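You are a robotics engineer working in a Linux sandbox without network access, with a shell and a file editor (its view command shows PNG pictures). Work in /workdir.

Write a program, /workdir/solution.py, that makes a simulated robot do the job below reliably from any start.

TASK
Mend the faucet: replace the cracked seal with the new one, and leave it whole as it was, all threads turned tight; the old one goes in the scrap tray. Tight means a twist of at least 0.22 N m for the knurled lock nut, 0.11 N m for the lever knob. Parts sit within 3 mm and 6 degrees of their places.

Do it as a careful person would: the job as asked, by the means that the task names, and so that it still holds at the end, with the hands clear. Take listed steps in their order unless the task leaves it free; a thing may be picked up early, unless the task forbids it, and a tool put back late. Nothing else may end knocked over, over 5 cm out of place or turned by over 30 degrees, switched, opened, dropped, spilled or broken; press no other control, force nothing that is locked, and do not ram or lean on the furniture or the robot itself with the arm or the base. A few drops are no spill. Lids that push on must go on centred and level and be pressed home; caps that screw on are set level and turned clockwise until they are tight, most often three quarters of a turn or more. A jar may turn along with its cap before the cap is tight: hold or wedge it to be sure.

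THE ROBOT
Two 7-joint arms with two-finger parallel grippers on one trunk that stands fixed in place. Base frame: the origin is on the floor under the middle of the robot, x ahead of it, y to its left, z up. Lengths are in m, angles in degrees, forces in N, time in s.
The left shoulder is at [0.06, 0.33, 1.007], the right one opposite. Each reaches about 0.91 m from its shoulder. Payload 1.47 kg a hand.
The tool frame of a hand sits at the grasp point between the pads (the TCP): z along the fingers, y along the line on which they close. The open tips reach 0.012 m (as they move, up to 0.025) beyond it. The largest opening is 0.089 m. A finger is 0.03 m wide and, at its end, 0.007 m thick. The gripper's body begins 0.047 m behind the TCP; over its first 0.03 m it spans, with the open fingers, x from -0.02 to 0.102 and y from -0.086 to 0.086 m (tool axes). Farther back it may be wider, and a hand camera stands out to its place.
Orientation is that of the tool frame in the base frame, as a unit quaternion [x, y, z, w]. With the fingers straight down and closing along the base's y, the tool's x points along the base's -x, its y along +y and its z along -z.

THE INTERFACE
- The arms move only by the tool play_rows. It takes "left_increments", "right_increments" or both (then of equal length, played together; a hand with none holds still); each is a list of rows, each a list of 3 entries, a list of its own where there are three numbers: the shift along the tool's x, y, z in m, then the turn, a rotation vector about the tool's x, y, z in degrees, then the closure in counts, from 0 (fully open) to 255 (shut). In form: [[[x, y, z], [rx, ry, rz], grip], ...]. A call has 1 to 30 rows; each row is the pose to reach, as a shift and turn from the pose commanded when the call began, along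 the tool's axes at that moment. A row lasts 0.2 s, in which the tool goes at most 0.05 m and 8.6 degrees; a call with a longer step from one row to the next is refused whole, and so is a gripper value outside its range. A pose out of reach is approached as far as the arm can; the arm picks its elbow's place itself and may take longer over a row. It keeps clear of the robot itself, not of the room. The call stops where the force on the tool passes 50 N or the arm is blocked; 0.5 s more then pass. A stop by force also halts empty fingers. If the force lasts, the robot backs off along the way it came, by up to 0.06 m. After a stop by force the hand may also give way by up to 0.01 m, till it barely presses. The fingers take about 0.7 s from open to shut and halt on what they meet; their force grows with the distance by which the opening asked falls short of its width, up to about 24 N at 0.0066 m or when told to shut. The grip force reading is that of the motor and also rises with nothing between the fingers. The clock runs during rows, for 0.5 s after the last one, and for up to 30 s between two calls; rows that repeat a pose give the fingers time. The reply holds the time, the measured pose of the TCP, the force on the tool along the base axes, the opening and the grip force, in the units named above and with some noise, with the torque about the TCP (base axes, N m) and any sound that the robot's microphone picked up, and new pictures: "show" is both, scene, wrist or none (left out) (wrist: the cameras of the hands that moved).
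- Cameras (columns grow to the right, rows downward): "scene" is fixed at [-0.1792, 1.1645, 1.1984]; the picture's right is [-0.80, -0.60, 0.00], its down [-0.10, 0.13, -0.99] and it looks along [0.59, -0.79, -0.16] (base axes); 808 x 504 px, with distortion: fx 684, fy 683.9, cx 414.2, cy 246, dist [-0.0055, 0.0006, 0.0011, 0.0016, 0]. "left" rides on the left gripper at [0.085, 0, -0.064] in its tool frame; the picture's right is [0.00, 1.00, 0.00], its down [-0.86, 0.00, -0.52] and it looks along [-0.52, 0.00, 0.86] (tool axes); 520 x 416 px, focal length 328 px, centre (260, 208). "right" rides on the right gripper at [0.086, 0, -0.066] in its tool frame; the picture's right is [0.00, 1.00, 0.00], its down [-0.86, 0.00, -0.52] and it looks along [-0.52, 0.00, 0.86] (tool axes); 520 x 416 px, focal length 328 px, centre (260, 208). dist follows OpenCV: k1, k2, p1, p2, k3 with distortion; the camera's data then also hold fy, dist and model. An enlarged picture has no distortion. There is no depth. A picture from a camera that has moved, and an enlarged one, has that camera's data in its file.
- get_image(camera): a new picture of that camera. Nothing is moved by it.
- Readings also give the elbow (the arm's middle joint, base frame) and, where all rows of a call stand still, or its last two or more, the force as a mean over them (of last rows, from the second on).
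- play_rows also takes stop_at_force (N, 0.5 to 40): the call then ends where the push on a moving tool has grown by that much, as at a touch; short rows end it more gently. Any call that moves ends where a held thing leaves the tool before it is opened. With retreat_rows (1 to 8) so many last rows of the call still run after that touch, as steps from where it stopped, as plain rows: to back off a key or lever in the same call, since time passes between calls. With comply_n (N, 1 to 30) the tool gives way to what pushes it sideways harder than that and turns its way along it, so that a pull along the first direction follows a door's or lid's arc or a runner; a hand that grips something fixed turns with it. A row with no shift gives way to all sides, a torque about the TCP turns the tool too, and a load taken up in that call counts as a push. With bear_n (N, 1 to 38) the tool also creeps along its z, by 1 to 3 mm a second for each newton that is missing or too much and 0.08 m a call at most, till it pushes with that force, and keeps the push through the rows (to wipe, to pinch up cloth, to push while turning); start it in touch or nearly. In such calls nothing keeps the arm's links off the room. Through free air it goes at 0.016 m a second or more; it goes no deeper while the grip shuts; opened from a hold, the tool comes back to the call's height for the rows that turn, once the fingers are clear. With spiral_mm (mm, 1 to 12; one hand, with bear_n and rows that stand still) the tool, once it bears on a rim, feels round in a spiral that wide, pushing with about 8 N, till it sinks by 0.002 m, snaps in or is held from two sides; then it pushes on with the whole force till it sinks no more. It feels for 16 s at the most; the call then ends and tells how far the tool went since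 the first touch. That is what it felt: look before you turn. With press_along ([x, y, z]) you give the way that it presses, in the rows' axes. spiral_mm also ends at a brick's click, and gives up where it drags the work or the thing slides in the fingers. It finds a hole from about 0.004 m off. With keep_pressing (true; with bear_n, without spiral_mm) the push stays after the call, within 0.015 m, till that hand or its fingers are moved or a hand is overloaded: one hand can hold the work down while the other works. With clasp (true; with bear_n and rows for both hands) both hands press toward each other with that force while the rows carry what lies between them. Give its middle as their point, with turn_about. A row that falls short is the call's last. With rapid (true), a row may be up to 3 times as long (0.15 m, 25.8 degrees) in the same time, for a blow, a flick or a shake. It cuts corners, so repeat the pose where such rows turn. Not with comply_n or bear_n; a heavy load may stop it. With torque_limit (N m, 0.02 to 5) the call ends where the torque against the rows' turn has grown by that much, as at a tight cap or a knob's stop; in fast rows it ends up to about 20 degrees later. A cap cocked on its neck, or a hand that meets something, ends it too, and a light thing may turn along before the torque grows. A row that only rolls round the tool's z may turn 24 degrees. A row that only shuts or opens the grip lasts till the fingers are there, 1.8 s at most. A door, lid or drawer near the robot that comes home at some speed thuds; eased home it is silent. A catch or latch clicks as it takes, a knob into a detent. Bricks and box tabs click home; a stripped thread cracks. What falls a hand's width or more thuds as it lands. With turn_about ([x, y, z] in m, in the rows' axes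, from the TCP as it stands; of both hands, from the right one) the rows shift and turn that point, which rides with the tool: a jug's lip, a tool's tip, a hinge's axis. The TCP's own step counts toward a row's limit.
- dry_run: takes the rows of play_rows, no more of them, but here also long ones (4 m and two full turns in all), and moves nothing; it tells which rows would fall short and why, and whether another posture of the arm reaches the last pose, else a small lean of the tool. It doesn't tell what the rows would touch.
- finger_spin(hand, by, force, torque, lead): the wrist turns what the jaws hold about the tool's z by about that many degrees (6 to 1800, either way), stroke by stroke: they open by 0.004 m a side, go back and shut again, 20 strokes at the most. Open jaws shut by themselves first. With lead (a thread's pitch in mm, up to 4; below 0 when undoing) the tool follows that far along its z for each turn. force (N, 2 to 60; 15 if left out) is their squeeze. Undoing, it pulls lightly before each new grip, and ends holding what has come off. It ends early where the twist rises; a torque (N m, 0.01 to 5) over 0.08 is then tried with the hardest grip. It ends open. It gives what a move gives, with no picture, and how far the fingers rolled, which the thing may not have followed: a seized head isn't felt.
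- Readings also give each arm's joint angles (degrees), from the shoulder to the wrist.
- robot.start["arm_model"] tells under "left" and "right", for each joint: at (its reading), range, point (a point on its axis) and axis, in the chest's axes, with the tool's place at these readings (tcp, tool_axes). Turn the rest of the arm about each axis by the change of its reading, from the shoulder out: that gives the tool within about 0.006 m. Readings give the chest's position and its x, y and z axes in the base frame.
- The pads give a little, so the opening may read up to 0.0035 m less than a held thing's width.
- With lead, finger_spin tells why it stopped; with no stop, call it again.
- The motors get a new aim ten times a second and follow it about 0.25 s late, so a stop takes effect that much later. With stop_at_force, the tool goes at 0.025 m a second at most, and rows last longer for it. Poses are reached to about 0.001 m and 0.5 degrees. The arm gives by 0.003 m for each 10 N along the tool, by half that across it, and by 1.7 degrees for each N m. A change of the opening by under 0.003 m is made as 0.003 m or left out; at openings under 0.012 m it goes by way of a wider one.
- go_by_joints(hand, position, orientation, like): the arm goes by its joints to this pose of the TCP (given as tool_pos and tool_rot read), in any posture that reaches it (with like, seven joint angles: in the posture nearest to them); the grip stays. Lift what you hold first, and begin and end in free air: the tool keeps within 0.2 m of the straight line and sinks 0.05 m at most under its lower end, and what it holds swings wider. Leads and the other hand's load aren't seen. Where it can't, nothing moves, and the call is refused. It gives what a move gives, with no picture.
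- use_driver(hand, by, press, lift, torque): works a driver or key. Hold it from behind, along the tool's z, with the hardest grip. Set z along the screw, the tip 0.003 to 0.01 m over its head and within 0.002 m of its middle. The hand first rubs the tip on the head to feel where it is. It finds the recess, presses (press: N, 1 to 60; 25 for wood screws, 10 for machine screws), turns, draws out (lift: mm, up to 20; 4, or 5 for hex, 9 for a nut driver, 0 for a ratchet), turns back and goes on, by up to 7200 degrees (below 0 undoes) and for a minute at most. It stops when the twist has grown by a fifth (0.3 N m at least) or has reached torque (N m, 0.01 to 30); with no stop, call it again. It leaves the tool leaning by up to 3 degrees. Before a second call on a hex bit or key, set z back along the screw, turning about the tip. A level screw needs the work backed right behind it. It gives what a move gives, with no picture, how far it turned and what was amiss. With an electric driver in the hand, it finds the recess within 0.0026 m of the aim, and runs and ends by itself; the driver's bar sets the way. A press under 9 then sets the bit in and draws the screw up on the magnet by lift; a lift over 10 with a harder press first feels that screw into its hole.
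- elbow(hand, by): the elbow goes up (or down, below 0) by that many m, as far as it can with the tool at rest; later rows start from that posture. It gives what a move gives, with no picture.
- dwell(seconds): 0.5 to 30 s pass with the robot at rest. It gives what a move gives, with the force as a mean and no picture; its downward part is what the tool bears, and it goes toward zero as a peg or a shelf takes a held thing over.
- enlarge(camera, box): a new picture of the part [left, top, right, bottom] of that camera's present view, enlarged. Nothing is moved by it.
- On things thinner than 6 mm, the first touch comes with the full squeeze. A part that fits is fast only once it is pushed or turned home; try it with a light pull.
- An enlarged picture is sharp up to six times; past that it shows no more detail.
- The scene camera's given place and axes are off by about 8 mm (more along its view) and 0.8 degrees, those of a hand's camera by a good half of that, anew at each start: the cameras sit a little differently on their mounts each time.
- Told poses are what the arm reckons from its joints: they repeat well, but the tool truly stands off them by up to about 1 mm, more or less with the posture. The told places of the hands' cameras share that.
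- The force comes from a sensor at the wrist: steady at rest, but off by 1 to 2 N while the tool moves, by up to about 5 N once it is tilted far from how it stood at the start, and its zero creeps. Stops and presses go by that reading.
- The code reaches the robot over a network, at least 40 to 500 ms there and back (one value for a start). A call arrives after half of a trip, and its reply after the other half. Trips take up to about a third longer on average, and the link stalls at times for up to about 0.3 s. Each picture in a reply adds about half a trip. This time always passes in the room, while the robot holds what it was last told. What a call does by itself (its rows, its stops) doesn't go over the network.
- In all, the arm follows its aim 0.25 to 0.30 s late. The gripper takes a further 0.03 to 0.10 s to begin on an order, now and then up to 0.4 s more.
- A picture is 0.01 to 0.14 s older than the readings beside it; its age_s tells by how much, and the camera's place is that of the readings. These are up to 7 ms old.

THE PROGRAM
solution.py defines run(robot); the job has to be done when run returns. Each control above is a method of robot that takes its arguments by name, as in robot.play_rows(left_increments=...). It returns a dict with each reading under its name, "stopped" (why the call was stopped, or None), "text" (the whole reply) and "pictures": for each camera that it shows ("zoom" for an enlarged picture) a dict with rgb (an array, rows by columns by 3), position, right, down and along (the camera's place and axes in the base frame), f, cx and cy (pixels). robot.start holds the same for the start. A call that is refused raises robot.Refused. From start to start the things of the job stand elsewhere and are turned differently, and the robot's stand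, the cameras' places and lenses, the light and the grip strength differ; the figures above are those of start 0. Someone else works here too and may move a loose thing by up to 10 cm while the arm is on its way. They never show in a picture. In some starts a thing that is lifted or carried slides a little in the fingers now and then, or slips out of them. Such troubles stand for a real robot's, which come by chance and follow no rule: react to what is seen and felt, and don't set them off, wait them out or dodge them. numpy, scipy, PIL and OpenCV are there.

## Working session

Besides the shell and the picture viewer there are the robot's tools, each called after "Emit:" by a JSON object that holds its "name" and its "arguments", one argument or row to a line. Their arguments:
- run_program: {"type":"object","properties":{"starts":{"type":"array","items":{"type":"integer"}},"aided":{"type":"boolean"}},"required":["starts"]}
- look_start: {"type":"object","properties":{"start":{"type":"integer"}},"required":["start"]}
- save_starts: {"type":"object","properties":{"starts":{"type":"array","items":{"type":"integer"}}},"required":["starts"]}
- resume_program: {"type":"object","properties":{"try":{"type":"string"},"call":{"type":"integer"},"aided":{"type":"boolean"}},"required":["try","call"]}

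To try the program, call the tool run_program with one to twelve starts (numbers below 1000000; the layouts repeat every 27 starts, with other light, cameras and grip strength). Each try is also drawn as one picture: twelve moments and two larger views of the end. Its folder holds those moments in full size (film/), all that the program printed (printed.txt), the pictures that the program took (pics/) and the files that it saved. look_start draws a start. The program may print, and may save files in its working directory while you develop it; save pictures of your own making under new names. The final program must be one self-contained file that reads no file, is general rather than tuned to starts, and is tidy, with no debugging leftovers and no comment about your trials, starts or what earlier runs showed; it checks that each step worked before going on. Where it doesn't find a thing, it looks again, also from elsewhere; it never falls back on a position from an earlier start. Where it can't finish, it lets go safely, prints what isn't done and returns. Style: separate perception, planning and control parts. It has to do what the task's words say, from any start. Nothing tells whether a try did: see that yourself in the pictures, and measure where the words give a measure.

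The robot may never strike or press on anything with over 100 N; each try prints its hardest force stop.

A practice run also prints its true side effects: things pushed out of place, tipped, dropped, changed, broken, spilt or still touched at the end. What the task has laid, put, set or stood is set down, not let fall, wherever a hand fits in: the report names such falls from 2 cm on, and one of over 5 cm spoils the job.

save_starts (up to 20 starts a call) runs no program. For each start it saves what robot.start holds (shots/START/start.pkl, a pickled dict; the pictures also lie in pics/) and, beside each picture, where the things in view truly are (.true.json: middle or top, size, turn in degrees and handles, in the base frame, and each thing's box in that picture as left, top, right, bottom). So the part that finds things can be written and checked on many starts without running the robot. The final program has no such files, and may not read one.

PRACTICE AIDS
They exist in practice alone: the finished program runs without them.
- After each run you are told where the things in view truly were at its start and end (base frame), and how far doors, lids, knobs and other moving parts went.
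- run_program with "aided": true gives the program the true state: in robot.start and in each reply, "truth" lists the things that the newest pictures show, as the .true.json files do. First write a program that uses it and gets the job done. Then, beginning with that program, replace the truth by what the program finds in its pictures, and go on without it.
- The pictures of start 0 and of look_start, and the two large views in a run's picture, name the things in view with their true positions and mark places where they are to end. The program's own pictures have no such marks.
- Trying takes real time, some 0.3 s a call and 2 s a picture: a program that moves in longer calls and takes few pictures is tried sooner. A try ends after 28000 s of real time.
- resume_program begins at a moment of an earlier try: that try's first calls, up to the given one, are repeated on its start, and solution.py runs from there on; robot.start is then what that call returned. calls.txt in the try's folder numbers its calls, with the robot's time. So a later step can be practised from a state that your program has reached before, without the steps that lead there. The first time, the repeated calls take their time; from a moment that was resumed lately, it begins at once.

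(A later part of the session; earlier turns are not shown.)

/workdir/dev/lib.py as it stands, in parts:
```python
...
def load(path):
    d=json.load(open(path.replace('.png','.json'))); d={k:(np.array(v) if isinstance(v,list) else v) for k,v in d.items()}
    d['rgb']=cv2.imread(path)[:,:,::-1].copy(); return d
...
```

```bash
cd /workdir; sed -n 1760,2314p solution.py
```

```text
        self.hand.other, helper.other, helper.waiting = helper, self.hand, True
        self.planner = self.hand.planner
        self.outward = arm.chain.outward(bench.foot)
        self.clear = bench.foot[2] + POST_TOP + 0.012

    def steps(self):
        """The name, the method and the arguments of each step."""
        steps = [(f"take off the {part.name}", self.lay_aside, part, self.bench.foot)
                 for part in (KNOB, LEVER, DOME, NUT, GLIDE)]
        steps += [("set the spout and its top seal on the peg", self.park_spout),
                  ("put the cracked seal in the scrap tray", self.scrap_old_seal),
                  ("fit the new seal", self.fit_new_seal),
                  ("put back the spout and its top seal", self.return_spout),
                  ("put back the glide ring", self.put_back, GLIDE),
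                  ("put back the knurled lock nut", self.lock_spout)]
        steps += [(f"put back the {part.name}", self.put_back, part) for part in (DOME, LEVER, KNOB)]
        return steps + [("take the hand clear", self.stand_back)]

    # ---- looking at the faucet

    def sight_post(self):
        """Where the bare post stands for the hand in its present posture."""
        foot = self.bench.foot
        fit = fit_shape(self.arm.look_at(foot + UP * 0.17, 0.035), POST, Pose(foot), level_slides(0.003))
        return fit.pose.origin if fit.score > 0.15 else foot

    def over_post(self, yaw=None):
        """Takes the empty hand up over the post."""
        if span(self.arm.aim.origin, self.bench.foot) < 0.1:
            self.arm.rise_to(self.clear + 0.035)
        self.hand.go(tool_pose(at_height(self.bench.foot, self.clear + 0.04), self.outward if yaw is None else yaw))

    def height_on_post(self, part, yaw):
        """How far over its seat the part is seen from over the post, or None."""
        self.over_post(yaw)
        seat = self.bench.seat(part)
        view = self.arm.look_at(seat.origin + UP * (part.shape.height + 0.006), 0.04)
        bodies = [(POST, Pose(self.bench.foot))] * (part is not KNOB)
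        fit = fit_shape(view, part.shape, seat.shifted(UP * 0.009), [slide(UP * 0.012), *level_slides(0.001)], bodies,
                        costs=[0, 0.03, 0.03], accept=lambda pose: has_colour(view, part, pose, bodies))
        return fit.pose.origin[2] - seat.origin[2] if fit.score > 0.25 else None

    def stands_proud(self, part, yaw):
        """Whether the part is seen to sit too high on the post, from this side or else from another."""
        for side in (yaw, self.outward + 50, self.outward - 50):
            if (height := self.height_on_post(part, side)) is not None:
                return height > 0.003
        return False

    def stand_back(self):
        self.hand.go(self.arm.camera.tool_for(self.bench.foot, 0.42, self.outward, 31))

    # ---- taking apart

    def lever_side(self):
        """The hand's yaw for the lever: along its handle, whichever way the wrist does better."""
        yaw = self.bench.lever_yaw
        return yaw if abs(wrap(yaw - self.outward)) < 135 else yaw + 180

    def comes_free(self):
        """Whether a light pull lifts the held part."""
        before = self.arm.pose.origin[2]
        stopped = self.arm.feel_along(UP * 0.005, 6, 0.001)
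        return self.hand.has_dropped() or (not stopped and self.arm.pose.origin[2] > before + 0.002)

    def unscrew(self, part):
        """Undoes the part stroke by stroke until a light pull lifts it. Returns whether the jaws got hold of it."""
        arm, seat = self.arm, self.bench.seat(part)
        for stroke in range(26):
            pose = seat.shifted(UP * min(stroke, 14) * part.pitch / 2)
            if stroke:
                arm.roll(180, step=20, free=True)
                arm.move(grip_pose(part, pose.origin, self.outward - 90))
            if not self.hand.close_on(part, pose):
                return False
            arm.roll(-180, part.pitch / 2)
            if self.comes_free():
                return True
            self.hand.release(part.width + 0.013)
        raise Failure(f"the {part.name} does not come off its thread")

    def lift_off(self, part):
        """Lifts the part off the post, if it is there. Returns whether the jaws got hold of it."""
        arm, hand, seat = self.arm, self.hand, self.bench.seat(part)
        yaw = self.lever_side() if part is LEVER else self.outward - 90 * bool(part.pitch)
        arm.jaws(part.width + 0.024)
        self.over_post(yaw)
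        arm.feel(grip_pose(part, seat.origin, yaw), 8, 0.005)
        for _ in range(3):
            if not (self.unscrew(part) if part.pitch else hand.close_on(part, seat)):
                arm.jaws(part.width + 0.024)
                self.over_post(yaw)
                return False
            rise = self.clear - (arm.aim * hand.hold.pose).origin[2]
            if not arm.feel_along(UP * rise, 10, 0.005) or hand.has_dropped():
                return True
            hand.release()
            arm.feel(grip_pose(part, seat.origin, yaw), 8, 0.005)
        raise Failure(f"the {part.name} does not come off")

    def lay_aside(self, part, near):
        """Brings the part to a bare place of the table: from the post, or from where it has fallen near that point."""
        hand, bench = self.hand, self.bench
        for _ in range(6):
            held = bench.is_at_post(near) and self.lift_off(part)
            if not held and (pose := hand.find(part, near)):
                if pose.origin[2] < bench.foot[2] + 0.01 and not bench.is_in_tray(pose.origin):
                    return
                held = hand.take(part)
            if held and hand.set_down():
                return
            if not held and part not in bench.places and bench.is_at_post(near):
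                break
            near = hand.left_at.origin if held else bench.foot
        raise Failure(f"the {part.name} has been lost")

    # ---- the spout

    def grip_spout(self, seat, height):
        """Takes the spout by its tube, `height` over its seat or down on it. Returns at which height that is."""
        arm, hand, guess = self.arm, self.hand, seat.shifted(UP * height)
        bodies = [(POST, Pose(self.bench.foot))]
        for _ in range(3):
            arm.jaws(0.045)
            hand.go((guess * SPOUT_HELD.inverse()).shifted(UP * 0.07))
            view, guesses = arm.look(), (guess, seat) if height > 0.025 else (guess,)
            fit = best_of(fit_yaw(view, TUBE, pose, 25, bodies) for pose in guesses)
            if fit.score < 0.2:
                raise Failure("the spout is not to be seen where it was left")
            guess = fit.pose
            grasp = guess * SPOUT_HELD.inverse()
            arm.move(grasp.shifted(UP * 0.04))
            if not arm.feel(grasp, 5, 0.004) and hand.close_on(SPOUT, guess):
                hand.hold.pose = SPOUT_HELD
                return guess.origin[2] - seat.origin[2]
        raise Failure("the spout cannot be gripped")

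    def remeasure_spout(self):
        """Updates how the spout sits in the jaws, where it swings at the lightest knock. Returns its pose."""
        hand = self.hand
        if hand.has_dropped():
            raise Slipped("the spout has slipped out of the fingers")
        last = self.arm.pose * hand.hold.pose
        shape, cost = (FREE_SPOUT, 0.02) if last.origin[2] > self.top_over(last) + 0.008 else (SPOUT.shape, 0.06)
        fit = hand.measure(0.006, 7, shape, cost)
        if fit.score < 0.42:
            fit = best_of((fit, hand.measure(0.03, 15, shape, 0.06)))
        if fit.score < 0.2:
            raise Failure("it cannot be made out how the spout sits in the fingers")
        hand.hold.pose = fit.pose
        return self.arm.pose * fit.pose

    def top_over(self, seat):
        """The height at which the post or the peg ends."""
        return self.bench.foot[2] + (POST_TOP if self.bench.is_at_post(seat.origin) else PEG_TOP)

    def lift_spout(self, seat):
        """Draws the held spout off the post or the peg."""
        arm, hand, top = self.arm, self.hand, self.top_over(seat)
        for _ in range(5):
            pose = self.remeasure_spout()
            if pose.origin[2] > top + 0.008:
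                return
            level = upright(pose.origin, pose.yaw)
            if pose.lean > 2.5:
                arm.feel(hand.hold.tool_at(level), 6, 0.002)
            arm.feel_along(UP * (top + 0.016 - pose.origin[2]), 12, 0.004)
        raise Failure("the spout does not come off")

    def enter_spout(self, seat):
        """Carries the held spout over the post or the peg, and lowers it until its bore is on the close fit there."""
        arm, hand = self.arm, self.hand
        entry = self.bench.foot[2] + (SHOULDER - 0.001 if self.bench.is_at_post(seat.origin) else PEG_TOP - 0.002)
        leaning = seat.nudged(swivel(0.5 * np.cross(heading(seat.yaw), UP)))

        def tool_for(z, offset):
            return hand.hold.tool_at(Pose(at_height(seat.origin + turn("z", seat.yaw) @ offset, z), leaning.axes))

        hand.go(hand.hold.tool_at(Pose(at_height(seat.origin, self.top_over(seat) + 0.02), seat.axes)))
        for offset in search_pattern(0.0007) * 2:
            z = self.remeasure_spout().origin[2]
            if z > entry + 0.008:
                arm.move(tool_for(z + 0.002, offset))
                arm.feel(tool_for(entry + 0.004, offset), 3, 0.004)
                if self.remeasure_spout().origin[2] > entry + 0.008:
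                    continue
            arm.move(tool_for(entry + 0.003, offset))
            arm.feel(tool_for(entry - 0.012, offset), 3.5, 0.001)
            z = (arm.pose * hand.hold.pose).origin[2]
            if z < entry - 0.006 or hand.has_dropped():
                return
            arm.rise_to(arm.aim.origin[2] + entry + 0.004 - z)
        raise Failure("the spout does not go on")

    def seat_spout(self, seat):
        """Pushes the entered spout down; where it sticks, eases the side load and lifts its tube a little."""
        arm, hand = self.arm, self.hand
        arm.rest()
        free = arm.force
        for _ in range(6):
            hub = arm.aim * hand.hold.pose
            arm.feel_along(UP * (seat.origin[2] - 0.002 - hub.origin[2]), 7, 0.0025)
            hub = arm.pose * hand.hold.pose
            if hub.origin[2] < seat.origin[2] + 0.002 or hand.has_dropped():
                return
            ease = 0.00025 * (arm.force - free) * [1, 1, 0] + UP * 0.001
            tube_up = swivel(0.7 * np.cross(heading(seat.yaw), UP), hub.to_world([0, 0, 0.02]) - arm.aim.origin)
            arm.play([arm.aim.nudged(tube_up).shifted(ease)] * 2)

    def spout_height(self, seat):
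        """How far over its seat the spout with its top seal is seen from over its tube, or None."""
        above = seat * SPOUT_HELD.inverse()
        self.hand.go(Pose(at_height(above.origin, max(above.origin[2] + 0.07, self.arm.aim.origin[2])), above.axes))
        view = self.arm.look_at(seat.origin + UP * 0.075, 0.06)
        bodies = [(POST, Pose(self.bench.foot))]
        fit = fit_shape(view, SPOUT.shape, seat.shifted(UP * 0.034), [slide(UP * 0.038), *level_slides(0.001)], bodies,
                        accept=lambda pose: has_colour(view, SPOUT, pose, bodies))
        return fit.pose.origin[2] - seat.origin[2] if fit.score > 0.2 else None

    def settle_top_seal(self):
        """Where the top seal has caught on the post's shoulder, centres it from two sides so that it slides down."""
        arm, bench = self.arm, self.bench
        for side in (45, -45, 45, -45):
            yaw = self.outward + wrap(bench.spout_yaw + side - self.outward, 180)
            height = self.height_on_post(TOP_SEAL, yaw)
            if height is not None and height < 0.004:
                return
            arm.jaws(0.066)
            arm.feel(grip_pose(GLIDE, bench.seat(GLIDE).origin, yaw), 4, 0.005)
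            arm.jaws(0)
            arm.jaws(0.066)
        self.over_post()

    def move_spout(self, source, target):
        """Moves the spout to the other seat, anew where it slides back, sticks or leaves its top seal behind."""
        arm, hand, bench = self.arm, self.hand, self.bench
        seat, height = source, 0.0
        for _ in range(7):
            apart = self.grip_spout(seat, height) < height - 0.02
            with suppress(Slipped):
                if seat is source or apart:
                    self.lift_spout(seat)
                    self.enter_spout(target)
                self.seat_spout(target)
            hand.release(0.045)
            seat = bench.places[SPOUT] = min(source, target, key=lambda one: span(one.origin, hand.left_at.origin))
            arm.rise_to(arm.aim.origin[2] + 0.05)
            height = self.spout_height(seat)
            if (height is None or height > 0.004) and bench.is_at_post(seat.origin):
                self.settle_top_seal()
                height = self.spout_height(seat)
            if need(height, "the spout with its top seal is not to be seen") < 0.004 and seat is target:
                return
        raise Failure("the spout does not go down to its seat")

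    def park_spout(self):
        arm, bench = self.arm, self.bench
        seat = need(self.planner.peg_pose(), "the spout cannot be set on its peg")
        for rise in (0.07, 0.12, 0.17):
            self.hand.go((seat * SPOUT_HELD.inverse()).shifted(UP * rise))
            fit = fit_shape(arm.look_at(bench.peg + UP * 0.05, 0.055), PEG, upright(bench.peg, bench.yaw),
                            level_slides(0.02), contrast=0.06)
            if fit.score > 0.2:
                bench.peg = fit.pose.origin
                self.move_spout(bench.seat(SPOUT), upright(bench.peg + UP * PEG_FOOT, seat.yaw))
                return
        raise Failure("the peg is not to be seen")

    def return_spout(self):
        seat = self.bench.on_post(SPOUT.seat, self.bench.spout_yaw + DRAG)
        self.hand.go((seat * SPOUT_HELD.inverse()).shifted(UP * 0.095))
        self.move_spout(self.bench.places[SPOUT], upright(self.sight_post() + UP * SPOUT.seat, seat.yaw))
        self.settle_top_seal()

    def spout_error(self):
        """By how much the spout is turned from how it was found."""
        bench = self.bench
        self.stand_back()
        fit = fit_yaw(self.arm.look(), TUBE, bench.seat(SPOUT), 40)
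        if fit.score < 0.2:
            raise Failure("the spout is not to be seen")
        return wrap(fit.pose.yaw - bench.spout_yaw)

    def swivel_spout(self, wanted):
        """Swivels the loose spout until it is turned by `wanted` from how it was found."""
        arm, bench = self.arm, self.bench
        held = tool_pose(tube_point(0.11), 180, 22).inverse()
        for _ in range(3):
            error = self.spout_error()
            if abs(error - wanted) < 0.7:
                return
            angles = np.linspace(error, wanted + 0.3 * np.sign(wanted - error), 3 + int(abs(error - wanted)))
            grasps = [bench.on_post(SPOUT.seat, bench.spout_yaw + angle) * held.inverse() for angle in angles]
            arm.jaws(0.045)
            self.hand.go(grasps[0].shifted(UP * 0.04))
            if not arm.feel(grasps[0], 5, 0.004):
                arm.jaws(0)
                arm.play(grasps[1:], stop_at_force=8)
            arm.jaws(0.045)
            arm.rise_to(arm.aim.origin[2] + 0.07)

    # ---- the seals

    def steep_approach(self, yaw):
        """Brings the steeply tilted, open hand over the post. Returns where the post stands for it."""
        above = grip_pose(OLD_SEAL, self.bench.foot + UP * 0.2, yaw, STEEP).shifted(UP * 0.03)
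        self.hand.go(tool_pose(above.origin, yaw, 30))
        self.arm.move(above)
        self.arm.move(above.shifted(-UP * 0.07))
        return self.sight_post()

    def cock_on_shoulder(self, push):
        """Lets the held ring, which is around the thread, hang aslant on the post's shoulder."""
        arm = self.arm
        arm.feel_along(push * 0.007, 2.5, 0.001)
        arm.feel_along(-UP * 0.012, 2, 0.001)
        self.hand.release(0.062)

    def lift_old_seal(self, yaw):
        """Lifts the cracked seal off the post, with a new grip on the way. Returns whether the jaws got hold of it."""
        arm, hand, forward = self.arm, self.hand, heading(yaw)
        arm.jaws(0.062)
        foot = self.steep_approach(yaw)
        seat = Pose(foot + UP * OLD_SEAL.seat)
        grasp = grip_pose(OLD_SEAL, seat.origin, yaw, STEEP, lift=-0.002)
        arm.move(grasp.shifted(UP * 0.02))
        arm.feel(grasp, 4, 0.002)
        if hand.close_on(OLD_SEAL, seat):
            arm.feel_along(UP * 0.081, 10, 0.005)
            self.cock_on_shoulder(-forward)
        else:
            arm.jaws(0.062)
        cocked, axes = foot - 0.0015 * forward + UP * (SHOULDER - 0.003), tool_axes(yaw, 42)
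        arm.feel(Pose(cocked - axes @ [0.003, 0, 0.003], axes), 8, 0.004)
        if not hand.close_on(OLD_SEAL, Pose(cocked)):
            arm.jaws(0.062)
            self.leave_post(yaw)
            return False
        arm.feel_along(0.002 * forward + UP * 0.012, 10, 0.002)
        arm.move(arm.aim.shifted(UP * 0.1), step=0.015)
        hand.hold = Hold(OLD_SEAL, Pose([-0.005, 0, 0.017], tool_axes(0, 25).T), max(arm.width, 0.02))
        return True

    def scrap_old_seal(self):
        """Brings the cracked seal to the tray: by way of the table and the other hand, if the tray is too far off."""
        bench, scrapper = self.bench, self.hand
        yaw = need(self.planner.steep_yaw(), "the hand cannot get at the cracked seal")
        self.hand.find_tray()
        for _ in range(7):
            hand = scrapper if OLD_SEAL in bench.places else self.hand
            held = hand.take(OLD_SEAL) if OLD_SEAL in bench.places else self.lift_old_seal(yaw)
            try:
                laid = held and hand.lay_in_tray()
            except OutOfReach:
                laid, scrapper = False, hand.other
                if hand.set_down(scrapper):
                    continue
            floor = bench.tray.shifted(UP * TRAY_FLOOR)
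            if laid and find_lying(hand.arm.look_at(floor.origin, 0.07), OLD_SEAL, floor, 0.028):
                return
            pose = hand.find(OLD_SEAL, hand.left_at.origin if held else bench.foot)
            if bench.is_in_tray(pose.origin) if pose else laid:
                return
        raise Failure("the cracked seal cannot be brought to the scrap tray")

    def leave_post(self, yaw):
        """Takes the steeply tilted hand up and away from the post."""
        self.arm.rise_to(self.clear + 0.03)
        self.arm.move(tool_pose(self.arm.aim.origin + UP * 0.01, yaw, 30))

    def hang_new_seal(self, yaw):
        """Fetches the new seal and hangs it on the post's shoulder, where it can be gripped from the side."""
        if self.hand.fetch(NEW_SEAL, upright(at_height(self.bench.foot, self.clear + 0.004), yaw)):
            self.arm.feel(self.hand.hold.tool_at(self.bench.on_post(SHOULDER + 0.004, yaw)), 3, 0.004)
            self.cock_on_shoulder(heading(yaw))
        else:
            self.steep_approach(yaw)

    def lower_new_seal(self, foot, yaw):
        """Takes the seal where it hangs, if it does, and carries it down the post."""
        arm, hand = self.arm, self.hand
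        seat = Pose(foot + UP * NEW_SEAL.seat)
        seated = grip_pose(NEW_SEAL, seat.origin, yaw, STEEP, lift=-0.001)
        entry = seated.shifted(UP * (SHOULDER + 0.004 - NEW_SEAL.seat))
        middle, axes = seated.to_local(seat.origin + UP * 0.0045), tool_axes(yaw, 48)
        arm.feel(Pose(foot + 0.0015 * heading(yaw) + UP * (SHOULDER - 0.003) - axes @ middle, axes), 8, 0.004)
        if not hand.close_on(NEW_SEAL, seat):
            arm.jaws(0.062)
            arm.move(entry.shifted(UP * 0.012))
            return
        arm.feel_along(UP * 0.006, 5, 0.002)
        arm.feel(entry, 6, 0.002)
        arm.rest()
        free = arm.force
        for offset in search_pattern(0.0008, 1):
            arm.feel(entry.shifted(offset), 4, 0.001)
            arm.feel(entry.shifted(offset - UP * 0.016), 9, 0.001)
            if arm.pose.origin[2] < entry.origin[2] - 0.012:
                break
            arm.rise_to(entry.origin[2])
        for _ in range(5):
            arm.play([arm.aim.shifted(0.0003 * (arm.force - free) * [1, 1, 0])] * 2)
            arm.feel_along(UP * (seated.origin[2] - arm.aim.origin[2]), 7, 0.003)
            if arm.pose.origin[2] < seated.origin[2] + 0.005:
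                break
        hand.release(0.062)
        arm.rise_to(arm.aim.origin[2] + 0.017)

    def press_seal_home(self, foot, yaw):
        """Presses on the seal from above with half open jaws. Returns how far over its seat it is felt."""
        arm = self.arm
        on_top = grip_pose(NEW_SEAL, foot + UP * NEW_SEAL.seat, yaw, STEEP, lift=NEW_SEAL.shape.height)
        arm.move(Pose(at_height(on_top.origin, arm.aim.origin[2]), on_top.axes))
        arm.jaws(0.044)
        arm.feel(on_top.shifted(-UP * 0.012), 10, 0.003)
        height = arm.pose.origin[2] - on_top.origin[2]
        arm.rise_to(arm.pose.origin[2] + 0.006)
        arm.jaws(0.062)
        return height

    def fit_new_seal(self):
        yaw = need(self.planner.steep_yaw(), "the hand cannot get at the seal's seat")
        self.arm.jaws(0.062)
        foot, height = self.steep_approach(yaw), -np.inf
        for _ in range(5):
            if height < 0:
                self.leave_post(yaw)
                self.hang_new_seal(yaw)
            self.lower_new_seal(foot, yaw)
            height = self.press_seal_home(foot, yaw)
            if abs(height) < 0.004:
                self.leave_post(yaw)
                return
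        raise Failure("the new seal does not go down to its seat")

    # ---- building up

    def lower_onto_post(self, part, yaw, rest):
        """Lowers the held part until it is `rest` over its seat, feeling round where it catches."""
        arm, hand = self.arm, self.hand
        seat = self.bench.seat(part).origin
        for offset in search_pattern(0.0007):
            goal = hand.hold.tool_at(upright(seat + offset, yaw))
            arm.move(Pose(at_height(goal.origin, arm.aim.origin[2]), goal.axes))
            arm.feel(goal.shifted(-UP * 0.003), 4, 0.0025)
            if rest + 0.002 < arm.pose.origin[2] - goal.origin[2] < part.catch - 0.002:
                arm.feel_along(-UP * (arm.pose.origin[2] - goal.origin[2] + 0.002), 10, 0.002)
            height = arm.pose.origin[2] - goal.origin[2]
            if hand.has_dropped():
                return False
            if height < rest + 0.002:
                return True
            arm.rise_to(arm.aim.origin[2] + 0.003)
        return False

    def start_thread(self, part):
        """Turns the held part half a turn under a light push. Returns whether its thread has then taken."""
        self.arm.roll(170, -part.pitch / 2 - 0.001)
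        return not self.comes_free()

    def bears_twist(self, part):
        """Whether the part holds out against well over its twist; the pads may first slide to its flats."""
        arm, hand, seat = self.arm, self.hand, self.bench.seat(part)
        arm.move(grip_pose(part, seat.origin, self.outward + 30))
        arm.rest()
        zero, twists = arm.torque[2], [0.0]
        if not hand.close_on(part, seat):
            arm.jaws(part.width + 0.013)
            return False
        while len(twists) < 55 and twists[-1] < 1.4 * part.twist:
            arm.roll(0.6)
            moving = arm.torque[2]
            arm.rest()
            twists.append(min(moving, arm.torque[2]) - zero)
        hand.release()
        return twists[-1] >= 1.4 * part.twist

    def screw_down(self, part, height):
        """Screws on the part, which is `height` over its seat. Returns whether it gets tight."""
        arm, seat, tight = self.arm, self.bench.seat(part), False
        for _ in range(8):
            arm.jaws(part.width + 0.013)
            arm.roll(wrap(tool_angles(arm.aim.axes)[0] - self.outward) - 30, step=20, free=True)
            arm.move(grip_pose(part, seat.origin + UP * height, self.outward + 30))
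            if tight and self.bears_twist(part):
                return True
            rolled = arm.spin(720, part.pitch, 1.4 * part.twist)
            height, tight = max(0.0, height - rolled / 360 * part.pitch), bool(arm.stop_reason)
            if "on nothing" in arm.stop_reason:
                break
        return False

    def fasten(self, part, yaw, height):
        """Screws down the part if it has a thread. Returns whether it is then in place."""
        if part.pitch and not self.screw_down(part, height):
            return False
        self.bench.places[part] = self.bench.seat(part)
        return not self.stands_proud(part, yaw if part is LEVER else self.outward)

    def put_back(self, part):
        arm, hand, bench = self.arm, self.hand, self.bench
        yaw = bench.lever_yaw if part is LEVER else self.outward + 30 * bool(part.pitch)
        for _ in range(5):
            near = bench.foot
            if hand.fetch(part, upright(at_height(bench.foot, self.clear), yaw)):
                if self.lower_onto_post(part, yaw, TURNS * part.pitch) and (not part.pitch or self.start_thread(part)):
                    hand.release()
                    if self.fasten(part, yaw, (TURNS - 0.5) * part.pitch):
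                        return
                else:
                    arm.rise_to(self.clear + 0.03)
                    hand.set_down()
                    near = hand.left_at.origin
            self.lay_aside(part, near)
        raise Failure(f"the {part.name} does not go on")

    def reach_for_nut(self, yaw):
        self.arm.jaws(NUT.width + 0.013)
        self.over_post(yaw)
        self.arm.feel(grip_pose(NUT, self.bench.seat(NUT).origin, yaw), 8, 0.004)

    def lock_spout(self):
        """Puts back the lock nut so that it locks the spout turned as it was found."""
        self.swivel_spout(DRAG)
        self.put_back(NUT)
        for _ in range(2):
            if abs(self.spout_error()) < 1.6:
                return
            self.reach_for_nut(self.outward - 90)
            if not self.hand.close_on(NUT, self.bench.seat(NUT)):
                raise Failure("the lock nut cannot be gripped")
            self.arm.roll(-180, NUT.pitch / 2)
            self.hand.release()
            self.over_post()
            self.swivel_spout(DRAG / 2)
            self.reach_for_nut(self.outward)
            if not self.fasten(NUT, self.outward, NUT.pitch / 2):
                raise Failure("the lock nut does not get tight")


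def run(robot):
    repair, steps = None, [("all of the repair",)]
    try:
        repair = Repair(*Survey(robot).run())
        steps = repair.steps()
        while steps:
            _, step, *arguments = steps[0]
            step(*arguments)
            steps.pop(0)
        print("The faucet is mended.")
    except (Failure, robot.Refused) as trouble:
        print(f"Stopped: {trouble}. Not done: " + "; ".join(step[0] for step in steps) + ".")
        for hand in (repair.hand, repair.hand.other) if repair else ():
            with suppress(Failure, robot.Refused):
                hand.let_go()
```

```bash
cd /workdir/runs/072_start2010; ls; ls pics | tail -20; tail -75 calls.txt | cut -c1-170
```

```text
calls.txt
film
film.png
pics
printed.txt
solution.py
423_zoom.json
423_zoom.png
434_zoom.json
434_zoom.png
445_zoom.json
445_zoom.png
461_zoom.json
461_zoom.png
467_left.json
467_left.png
468_zoom.json
468_zoom.png
474_zoom.json
474_zoom.png
488_zoom.json
488_zoom.png
493_zoom.json
493_zoom.png
500_zoom.json
500_zoom.png
379 763.3 s play_rows
380 765.7 s play_rows
381 767.3 s play_rows
382 768.7 s play_rows
383 768.9 s enlarge
384 770.8 s play_rows
385 773.2 s play_rows
386 774.7 s play_rows
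387 776.2 s play_rows
388 779.2 s play_rows
389 780.6 s play_rows
390 782.1 s play_rows
391 784.3 s play_rows
392 785.8 s play_rows
393 787.2 s play_rows
394 787.5 s enlarge
395 789.3 s play_rows
396 790.6 s play_rows
397 792.1 s play_rows
398 795.0 s play_rows
399 796.4 s play_rows
400 797.8 s play_rows
401 799.4 s play_rows
402 800.8 s play_rows
403 802.4 s play_rows
404 803.9 s play_rows
405 805.4 s play_rows
406 806.9 s play_rows
407 809.9 s play_rows
408 811.3 s play_rows
409 811.6 s enlarge
410 813.4 s play_rows
411 815.6 s play_rows
412 817.0 s play_rows
413 819.8 s play_rows
414 821.3 s play_rows
415 821.6 s get_image
416 822.7 s enlarge
417 826.2 s play_rows
418 827.6 s play_rows
419 829.1 s elbow
420 831.0 s play_rows
421 832.5 s play_rows
422 832.7 s enlarge
423 835.3 s play_rows
424 837.7 s play_rows
425 839.1 s play_rows
426 840.5 s play_rows
427 841.9 s play_rows
428 844.9 s play_rows
429 849.8 s play_rows
430 851.4 s play_rows
431 852.8 s play_rows
432 854.7 s play_rows
433 857.1 s play_rows
434 858.5 s play_rows
435 858.8 s enlarge
436 860.5 s play_rows
437 862.0 s play_rows
438 863.5 s play_rows
439 865.0 s play_rows
440 865.2 s enlarge
441 867.0 s play_rows
442 868.4 s play_rows
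443 871.1 s play_rows
444 872.5 s play_rows
445 874.0 s play_rows
446 875.6 s play_rows
447 875.8 s enlarge
448 877.5 s play_rows
449 883.1 s play_rows
450 884.6 s play_rows
451 896.4 s play_rows
452 897.5 s play_rows
453 899.4 s play_rows
```

```bash
cd /workdir/runs/072_start2002; ls pics | tail -30; tail -100 calls.txt | cut -c1-150; cat /workdir/dev/mkres.py; cat /workdir/dev/build.py
```

```text
814_zoom.json
814_zoom.png
821_zoom.json
821_zoom.png
822_zoom.json
822_zoom.png
827_zoom.json
827_zoom.png
832_zoom.json
832_zoom.png
840_zoom.json
840_zoom.png
845_zoom.json
845_zoom.png
849_left.json
849_left.png
850_zoom.json
850_zoom.png
856_zoom.json
856_zoom.png
860_zoom.json
860_zoom.png
866_zoom.json
866_zoom.png
885_left.json
885_left.png
886_zoom.json
886_zoom.png
890_zoom.json
890_zoom.png
731 1372.5 s get_image
732 1372.9 s enlarge
733 1376.6 s play_rows
734 1377.8 s play_rows
735 1379.0 s play_rows
736 1379.2 s enlarge
737 1380.6 s play_rows
738 1383.8 s play_rows
739 1385.1 s play_rows
740 1386.3 s play_rows
741 1386.6 s enlarge
742 1388.6 s play_rows
743 1389.8 s play_rows
744 1392.8 s play_rows
745 1394.1 s play_rows
746 1395.3 s play_rows
747 1397.1 s play_rows
748 1398.3 s play_rows
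749 1399.6 s play_rows
750 1400.8 s play_rows
751 1400.9 s enlarge
752 1403.1 s play_rows
753 1404.3 s play_rows
754 1407.3 s play_rows
755 1408.6 s play_rows
756 1410.0 s play_rows
757 1411.3 s play_rows
758 1411.4 s enlarge
759 1412.0 s enlarge
760 1416.2 s play_rows
761 1417.4 s play_rows
762 1419.2 s play_rows
763 1420.4 s play_rows
764 1420.5 s enlarge
765 1422.6 s play_rows
766 1423.8 s play_rows
767 1427.7 s play_rows
768 1428.9 s play_rows
769 1429.0 s enlarge
770 1433.4 s play_rows
771 1434.6 s play_rows
772 1435.8 s play_rows
773 1437.7 s play_rows
774 1438.9 s play_rows
775 1440.1 s play_rows
776 1441.4 s play_rows
777 1441.5 s enlarge
778 1443.5 s play_rows
779 1444.8 s play_rows
780 1448.8 s play_rows
781 1448.9 s enlarge
782 1452.7 s play_rows
783 1453.9 s play_rows
784 1455.1 s play_rows
785 1455.2 s get_image
786 1455.7 s enlarge
787 1458.5 s play_rows
788 1459.7 s play_rows
789 1461.5 s play_rows
790 1462.8 s play_rows
791 1464.0 s play_rows
792 1464.1 s enlarge
793 1465.7 s play_rows
794 1466.9 s play_rows
795 1468.1 s play_rows
796 1468.2 s enlarge
797 1469.7 s play_rows
798 1471.0 s play_rows
799 1474.2 s play_rows
800 1475.5 s play_rows
801 1476.7 s play_rows
802 1476.8 s enlarge
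803 1478.5 s play_rows
804 1481.6 s play_rows
805 1482.8 s play_rows
806 1489.0 s play_rows
807 1490.2 s play_rows
808 1491.5 s play_rows
809 1493.7 s play_rows
810 1494.9 s play_rows
811 1498.8 s play_rows
812 1503.6 s play_rows
813 1505.0 s play_rows
814 1506.3 s play_rows
815 1507.5 s play_rows
816 1508.7 s play_rows
817 1510.2 s play_rows
818 1511.4 s play_rows
819 1512.9 s play_rows
820 1515.1 s play_rows
821 1515.2 s get_image
822 1515.6 s enlarge
823 1519.3 s play_rows
824 1520.5 s play_rows
825 1522.0 s play_rows
826 1522.1 s enlarge
827 1524.2 s play_rows
828 1530.4 s play_rows
829 1531.5 s play_rows
830 1533.1 s play_rows
"""mkres.py run call: writes res_state.py (state of that run at the last step boundary <= call) for resume experiments"""
import sys,pickle,base64,glob,zlib
d=glob.glob(f'/workdir/runs/{sys.argv[1]}')[0]; call=int(sys.argv[2]); S=pickle.load(open(d+'/log.pkl','rb'))
start=S['log'][0][2]
if 'arm_model' not in start: raise SystemExit('resumed run')
start={k:v for k,v in start.items() if k!='truth'}
k=max(k for k in S['extra'] if k<=call); state=pickle.loads(S['extra'][k])
grip=[l[1]['left_increments'][-1][2] for l in S['log'][:call+1] if 'left_increments' in l[1]][-1]
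blob=base64.b64encode(zlib.compress(pickle.dumps((start,state,grip)))).decode()
open('res_state.py','w').write('''
def restore(robot):
    import pickle,base64,zlib,types
    start,d,grip=pickle.loads(zlib.decompress(base64.b64decode(%r)))
    for p in start['pictures'].values(): p['rgb']=np.zeros((416,520,3),np.uint8)
    arm=Arm(types.SimpleNamespace(start=start),d['side']); arm.robot=robot; arm.grip=grip
    arm.camera.mount=Pose(*d['mount']); arm.camera.wood=d['wood']
    arm.rest(); arm._resync()
    PARTS={p.name:p for p in (KNOB,LEVER,DOME,NUT,GLIDE,TOP_SEAL,OLD_SEAL,NEW_SEAL,SPOUT)}
    b=Bench(d['foot'],TableMap(d['foot']),*d['yaws'],d['peg'],d['tray'] and Pose(*d['tray']),{PARTS[k]:Pose(*v) for k,v in d['places'].items()})
    b.table.bare=d['bare']; b.table._update()
    idle=Arm(types.SimpleNamespace(start=start),"right"); idle.robot=robot; idle.camera.wood=d["wood"]; idle.rest(); idle._resync()
    repair=Repair(arm,idle,b); steps=repair.steps()
    return repair,steps[[s[0] for s in steps].index(d['step']):]
def play_steps(steps):
    for name,step,*arguments in steps:
        trace('=====',name); step(*arguments)
'''%blob)
print(d,'step',state['step'],'from call',k,'grip',grip)
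"""build.py [final] [job file]: concatenates src/*.py into ../solution.py (with the dev harness unless 'final')."""
import sys,glob,re
final='final' in sys.argv
extra=[a for a in sys.argv[1:] if a.endswith('.py')]
txt=''.join(open(f).read() for f in sorted(glob.glob('/workdir/dev/src/*.py')))
open('/workdir/dev/main.py','w').write(txt+'\n\ndef trace(*a): pass\n')
if final:
    txt='\n'.join(l for l in txt.split('\n') if not l.lstrip().startswith('trace(')).rstrip('\n')+'\n'
else:
    txt+='\n'+''.join(open(f).read() for f in extra)+open('/workdir/dev/harness.py').read()
open('/workdir/solution.py','w').write(txt)
compile(txt,'solution.py','exec'); print('lines',txt.count('\n'))
```

```bash
cd /workdir/dev; cat > mont.py <<'EOF'
import sys,glob,json,cv2,numpy as np
d,n,out=sys.argv[1],int(sys.argv[2]),sys.argv[3]
end=int(sys.argv[4]) if len(sys.argv)>4 else None
fs=sorted(glob.glob(f'/workdir/runs/{d}/pics/*.png'),key=lambda f:int(f.split('/')[-1].split('_')[0]))
fs=fs[:end][-n:]
ims=[]
for f in fs:
    im=cv2.resize(cv2.imread(f),(260,208),interpolation=cv2.INTER_AREA)
    j=json.load(open(f[:-4]+'.json'))
    cv2.putText(im,f.split('/')[-1][:-4],(2,12),0,0.4,(0,255,255),1)
    cv2.putText(im,str(np.round(j['position'],3)),(2,204),0,0.4,(0,255,255),1)
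    ims.append(im)
while len(ims)%6: ims.append(ims[0]*0)
cv2.imwrite(out,np.vstack([np.hstack(ims[i:i+6]) for i in range(0,len(ims),6)]))
EOF
python3 mont.py 072_start2002 30 /tmp/m1.png; python3 mont.py 072_start2010 18 /tmp/m2.png; cat harness.py; cat off.py
```

```text
# ---------------- dev harness ----------------
import pickle as _pickle, traceback as _tb, time as _time
np.set_printoptions(precision=4,suppress=True,linewidth=200,legacy='1.25')
_S={'n':0,'t':0,'seen':{},'log':[],'extra':{}}
def _fmt(x):
    if isinstance(x,Pose): return f'<{x.origin.round(4)} yaw {x.yaw:.1f} lean {x.lean:.1f}>'
    if isinstance(x,(float,np.floating)): return f'{x:.4g}'
    return str(x)
_F=open('trace.txt','w',buffering=1)
def _p(*a): print(*a,file=_F)
def _save():
    b,a=_R[0].bench,_R[0].arm
    _S['extra'][_S['n']]=_pickle.dumps(dict(step=_S['step'],side=a.side,grip=a.grip,mount=(a.camera.mount.origin,a.camera.mount.axes),wood=a.camera.wood,foot=b.foot,bare=b.table.bare,
        yaws=(b.yaw,b.lever_yaw,b.spout_yaw),peg=b.peg,tray=b.tray and (b.tray.origin,b.tray.axes),places={k.name:(v.origin,v.axes) for k,v in b.places.items()}))
    _pickle.dump(_S,open('log.pkl','wb'))
_R=[]; _steps=Repair.steps
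def _st(s): _R[:]=[s]; return _steps(s)
Repair.steps=_st
def trace(*a):
    if a[0] is None: return
    if a[0]=='=====': _S['step']=a[1]; _save()
    _p(f"[{_S['n']} {_S['t']:.0f}s]",*[_fmt(x) for x in a])
class _Rec:
    def __init__(s,r): s._r=r; s.start=r.start; s.Refused=r.Refused; s._note('start',{},r.start)
    def _note(s,name,k,r):
        _S['t']=r.get('t',_S['t'])
        _S['log'].append((name,k,{a:({c:{x:y for x,y in p.items() if x!='rgb'} for c,p in b.items()} if a=='pictures' else b) for a,b in r.items() if a!='text' or name=='finger_spin'}))
        for t in r.get('truth') or []:
            if t['name']=='scrap tray' and 'top' in t or not any(w in t['name'] for w in ('seal','spout','glide','dome','lever','nut','tray','leaflet')): continue
            v=np.array([*t.get('centre',t.get('top')),t.get('yaw',0)/1000*(t['name'] in('swivel spout','faucet lever')),t.get('tilt',0)/1000]); o=_S['seen'].get(t['name'])
            if r.get('pictures') and (o is None or np.abs(v-o).max()>.0005):
                _S['seen'][t['name']]=v; _p(f"      TRUE {t['name']} {v[:3]} yaw {t.get('yaw')} tilt {t.get('tilt')}")
        if r.get('stopped') and 'changed by as much' not in r['stopped'] and 'touch' not in r['stopped']: _p(f"      STOP[{_S['n']}] {r['stopped'][:150]}")
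        if 'heard' in r.get('text',''): _p('      SOUND',[l for l in r['text'].split('\n') if 'heard' in l])
    def __getattr__(s,name):
        f=getattr(s._r,name)
        def call(**k):
            r=f(**k); _S['n']+=1; s._note(name,k,r); return r
        return call
_run=run
def run(robot):
    t0=_time.time()
    try: _run(_Rec(robot))
    except Exception: print(_tb.format_exc()[-700:]); _p(_tb.format_exc())
    _pickle.dump(_S,open('log.pkl','wb')); print('calls',_S['n'],'pics',sum(bool(l[2].get('pictures')) for l in _S['log']),'sim',_S['t'],'real',round(_time.time()-t0),'cpu',round(_time.process_time()))
"""offline helpers"""
import main,pickle,glob,json,re
from main import *
from mont import mont
np.set_printoptions(precision=4,suppress=True,linewidth=200,legacy='1.25')
def verbose(on=True): main.trace=(lambda *a: print('   ',*[f'{x:.4g}' if isinstance(x,float) else f'<{x.origin.round(4)} yaw {x.yaw:.1f} lean {x.lean:.1f}>' if isinstance(x,Pose) else x for x in a])) if on else (lambda *a:None)
def pic(path):
    d=json.load(open(path.replace('.png','.json'))); d['rgb']=cv2.imread(path)[:,:,::-1].copy(); return d
def camera_of(start):
    d=pickle.load(open(f'/workdir/shots/{start}/start.pkl','rb'))
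    return HandCamera(d['pictures']['left'],Pose(d['left_tool_pos'],Rotation.from_quat(d['left_tool_rot']).as_matrix()))
def draw(view,items,bodies=(),zoom=1):
    im=np.ascontiguousarray(cv2.resize(view.rgb[:,:,::-1].astype(np.uint8),None,fx=zoom,fy=zoom,interpolation=cv2.INTER_CUBIC))
    for shape,pose,*col in items:
        P,D=shape.edges(pose.to_local(view.pose.origin)); W=pose.to_world(P); ok=~hidden(view,W,[(shape,pose),*bodies])
        for u in (view.project(W[ok])+.5)*zoom-.5: cv2.circle(im,(int(u[0]*16),int(u[1]*16)),16,col[0] if col else (0,255,0),-1,cv2.LINE_AA,4)
    return im
def rim_map(items,rs,zs,arc=None):
    """items: (view,pose); mean edge support of circles (r,z) in mm"""
    M=np.zeros((len(zs),len(rs))); a=np.linspace(0,360,120,endpoint=False)
    for v,pose in items:
        aa=a if arc is None else azimuth(pose.to_local(v.pose.origin))+np.linspace(*arc,60)
        for i,r in enumerate(rs):
            M[:,i]+=edge_support(v,r/1000*heading(aa),heading(aa+90),pose,np.array([slide(pose.axes[:,2]*z/1000) for z in zs]),1,.12)
    return M/len(items)
def rim_peaks(M,rs,zs,n=10):
    pk=np.argwhere(ndimage.maximum_filter(M,7)==M); pk=sorted(pk,key=lambda p:-M[tuple(p)])[:n]
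    return [(round(float(rs[j]),1),round(float(zs[i]),1),round(float(M[i,j]),2)) for i,j in pk]
PARTS={p.name:p for p in (KNOB,LEVER,DOME,NUT,GLIDE,TOP_SEAL,OLD_SEAL,NEW_SEAL,SPOUT)}
class Run:
    """a run's log: R.view(call) gives the calibrated View of that call's picture"""
    def __init__(s,name):
        s.dir=(glob.glob(f'/workdir/runs/{name}')+glob.glob(f'/workdir/runs/{name}*'))[0]; s.S=pickle.load(open(s.dir+'/log.pkl','rb')); s.log=s.S['log']
        st=s.log[0][2]; s.state=pickle.loads(s.S['extra'][min(s.S['extra'])]) if s.S['extra'] else None
        s.side=s.state['side'] if s.state else 'left'
        s.cam=HandCamera(pic(s.dir+f'/pics/000_{s.side}.png'),Pose(st[s.side+'_tool_pos'],Rotation.from_quat(st[s.side+'_tool_rot']).as_matrix()))
        if s.state: s.cam.mount=Pose(*s.state['mount']); s.cam.wood=s.state['wood']; s.foot=s.state['foot']
        files=sorted(f for f in glob.glob(s.dir+'/pics/*.png') if not f.split('/')[-1].startswith('000')); files.sort(key=lambda f:int(f.split('/')[-1].split('_')[0]))
        calls=[i for i,l in enumerate(s.log) if i and l[2].get('pictures')]
        s.files=dict(zip(calls,files[-len(calls):]))
    def view(s,n):
        w=[l[2][s.side+'_gripper_width'] for l in s.log[:n+1] if s.side+'_gripper_width' in l[2]][-1]
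        return s.cam.view(pic(s.files[n]),w)
    def truth(s,n): return {t['name']:t for t in s.log[n][2].get('truth') or []}
    def bench(s,n):
        d=pickle.loads(s.S['extra'][max(k for k in s.S['extra'] if k<=n)]); b=Bench(d['foot'],TableMap(d['foot']),*d['yaws'],d['peg'],d['tray'] and Pose(*d['tray']),{PARTS[k]:Pose(*v) for k,v in d['places'].items()})
        b.table.bare=d['bare']; b.table._update(); return b
def known_views(runs,part):
    """(kind,view,pose) with the part at a known height"""
    out=[]
    for R in runs:
        txt=open(R.dir+'/trace.txt').read().split('\n'); last=None
        for i,l in enumerate(txt):
            m=re.match(rf'\[(\d+) \d+s\] lying {part.name} <\[(.*?)\] yaw (\S+) .*> (\S+) True',l)
            if m and int(m[1])>45: last=upright(np.array(m[2].split(),float),float(m[3])); out.append(('far',R.view(int(m[1])),last))
            m=re.match(rf'\[(\d+) \d+s\] grip {part.name}',l)
            if m:
                n=int(m[1])+1
                if any(x.startswith(f'[{n} ') and 'held' in x for x in txt[i:i+9]):
                    v=R.view(n)
                    if v.tool.origin[2]<.8: out.append(('near',v,last))
    return out
```

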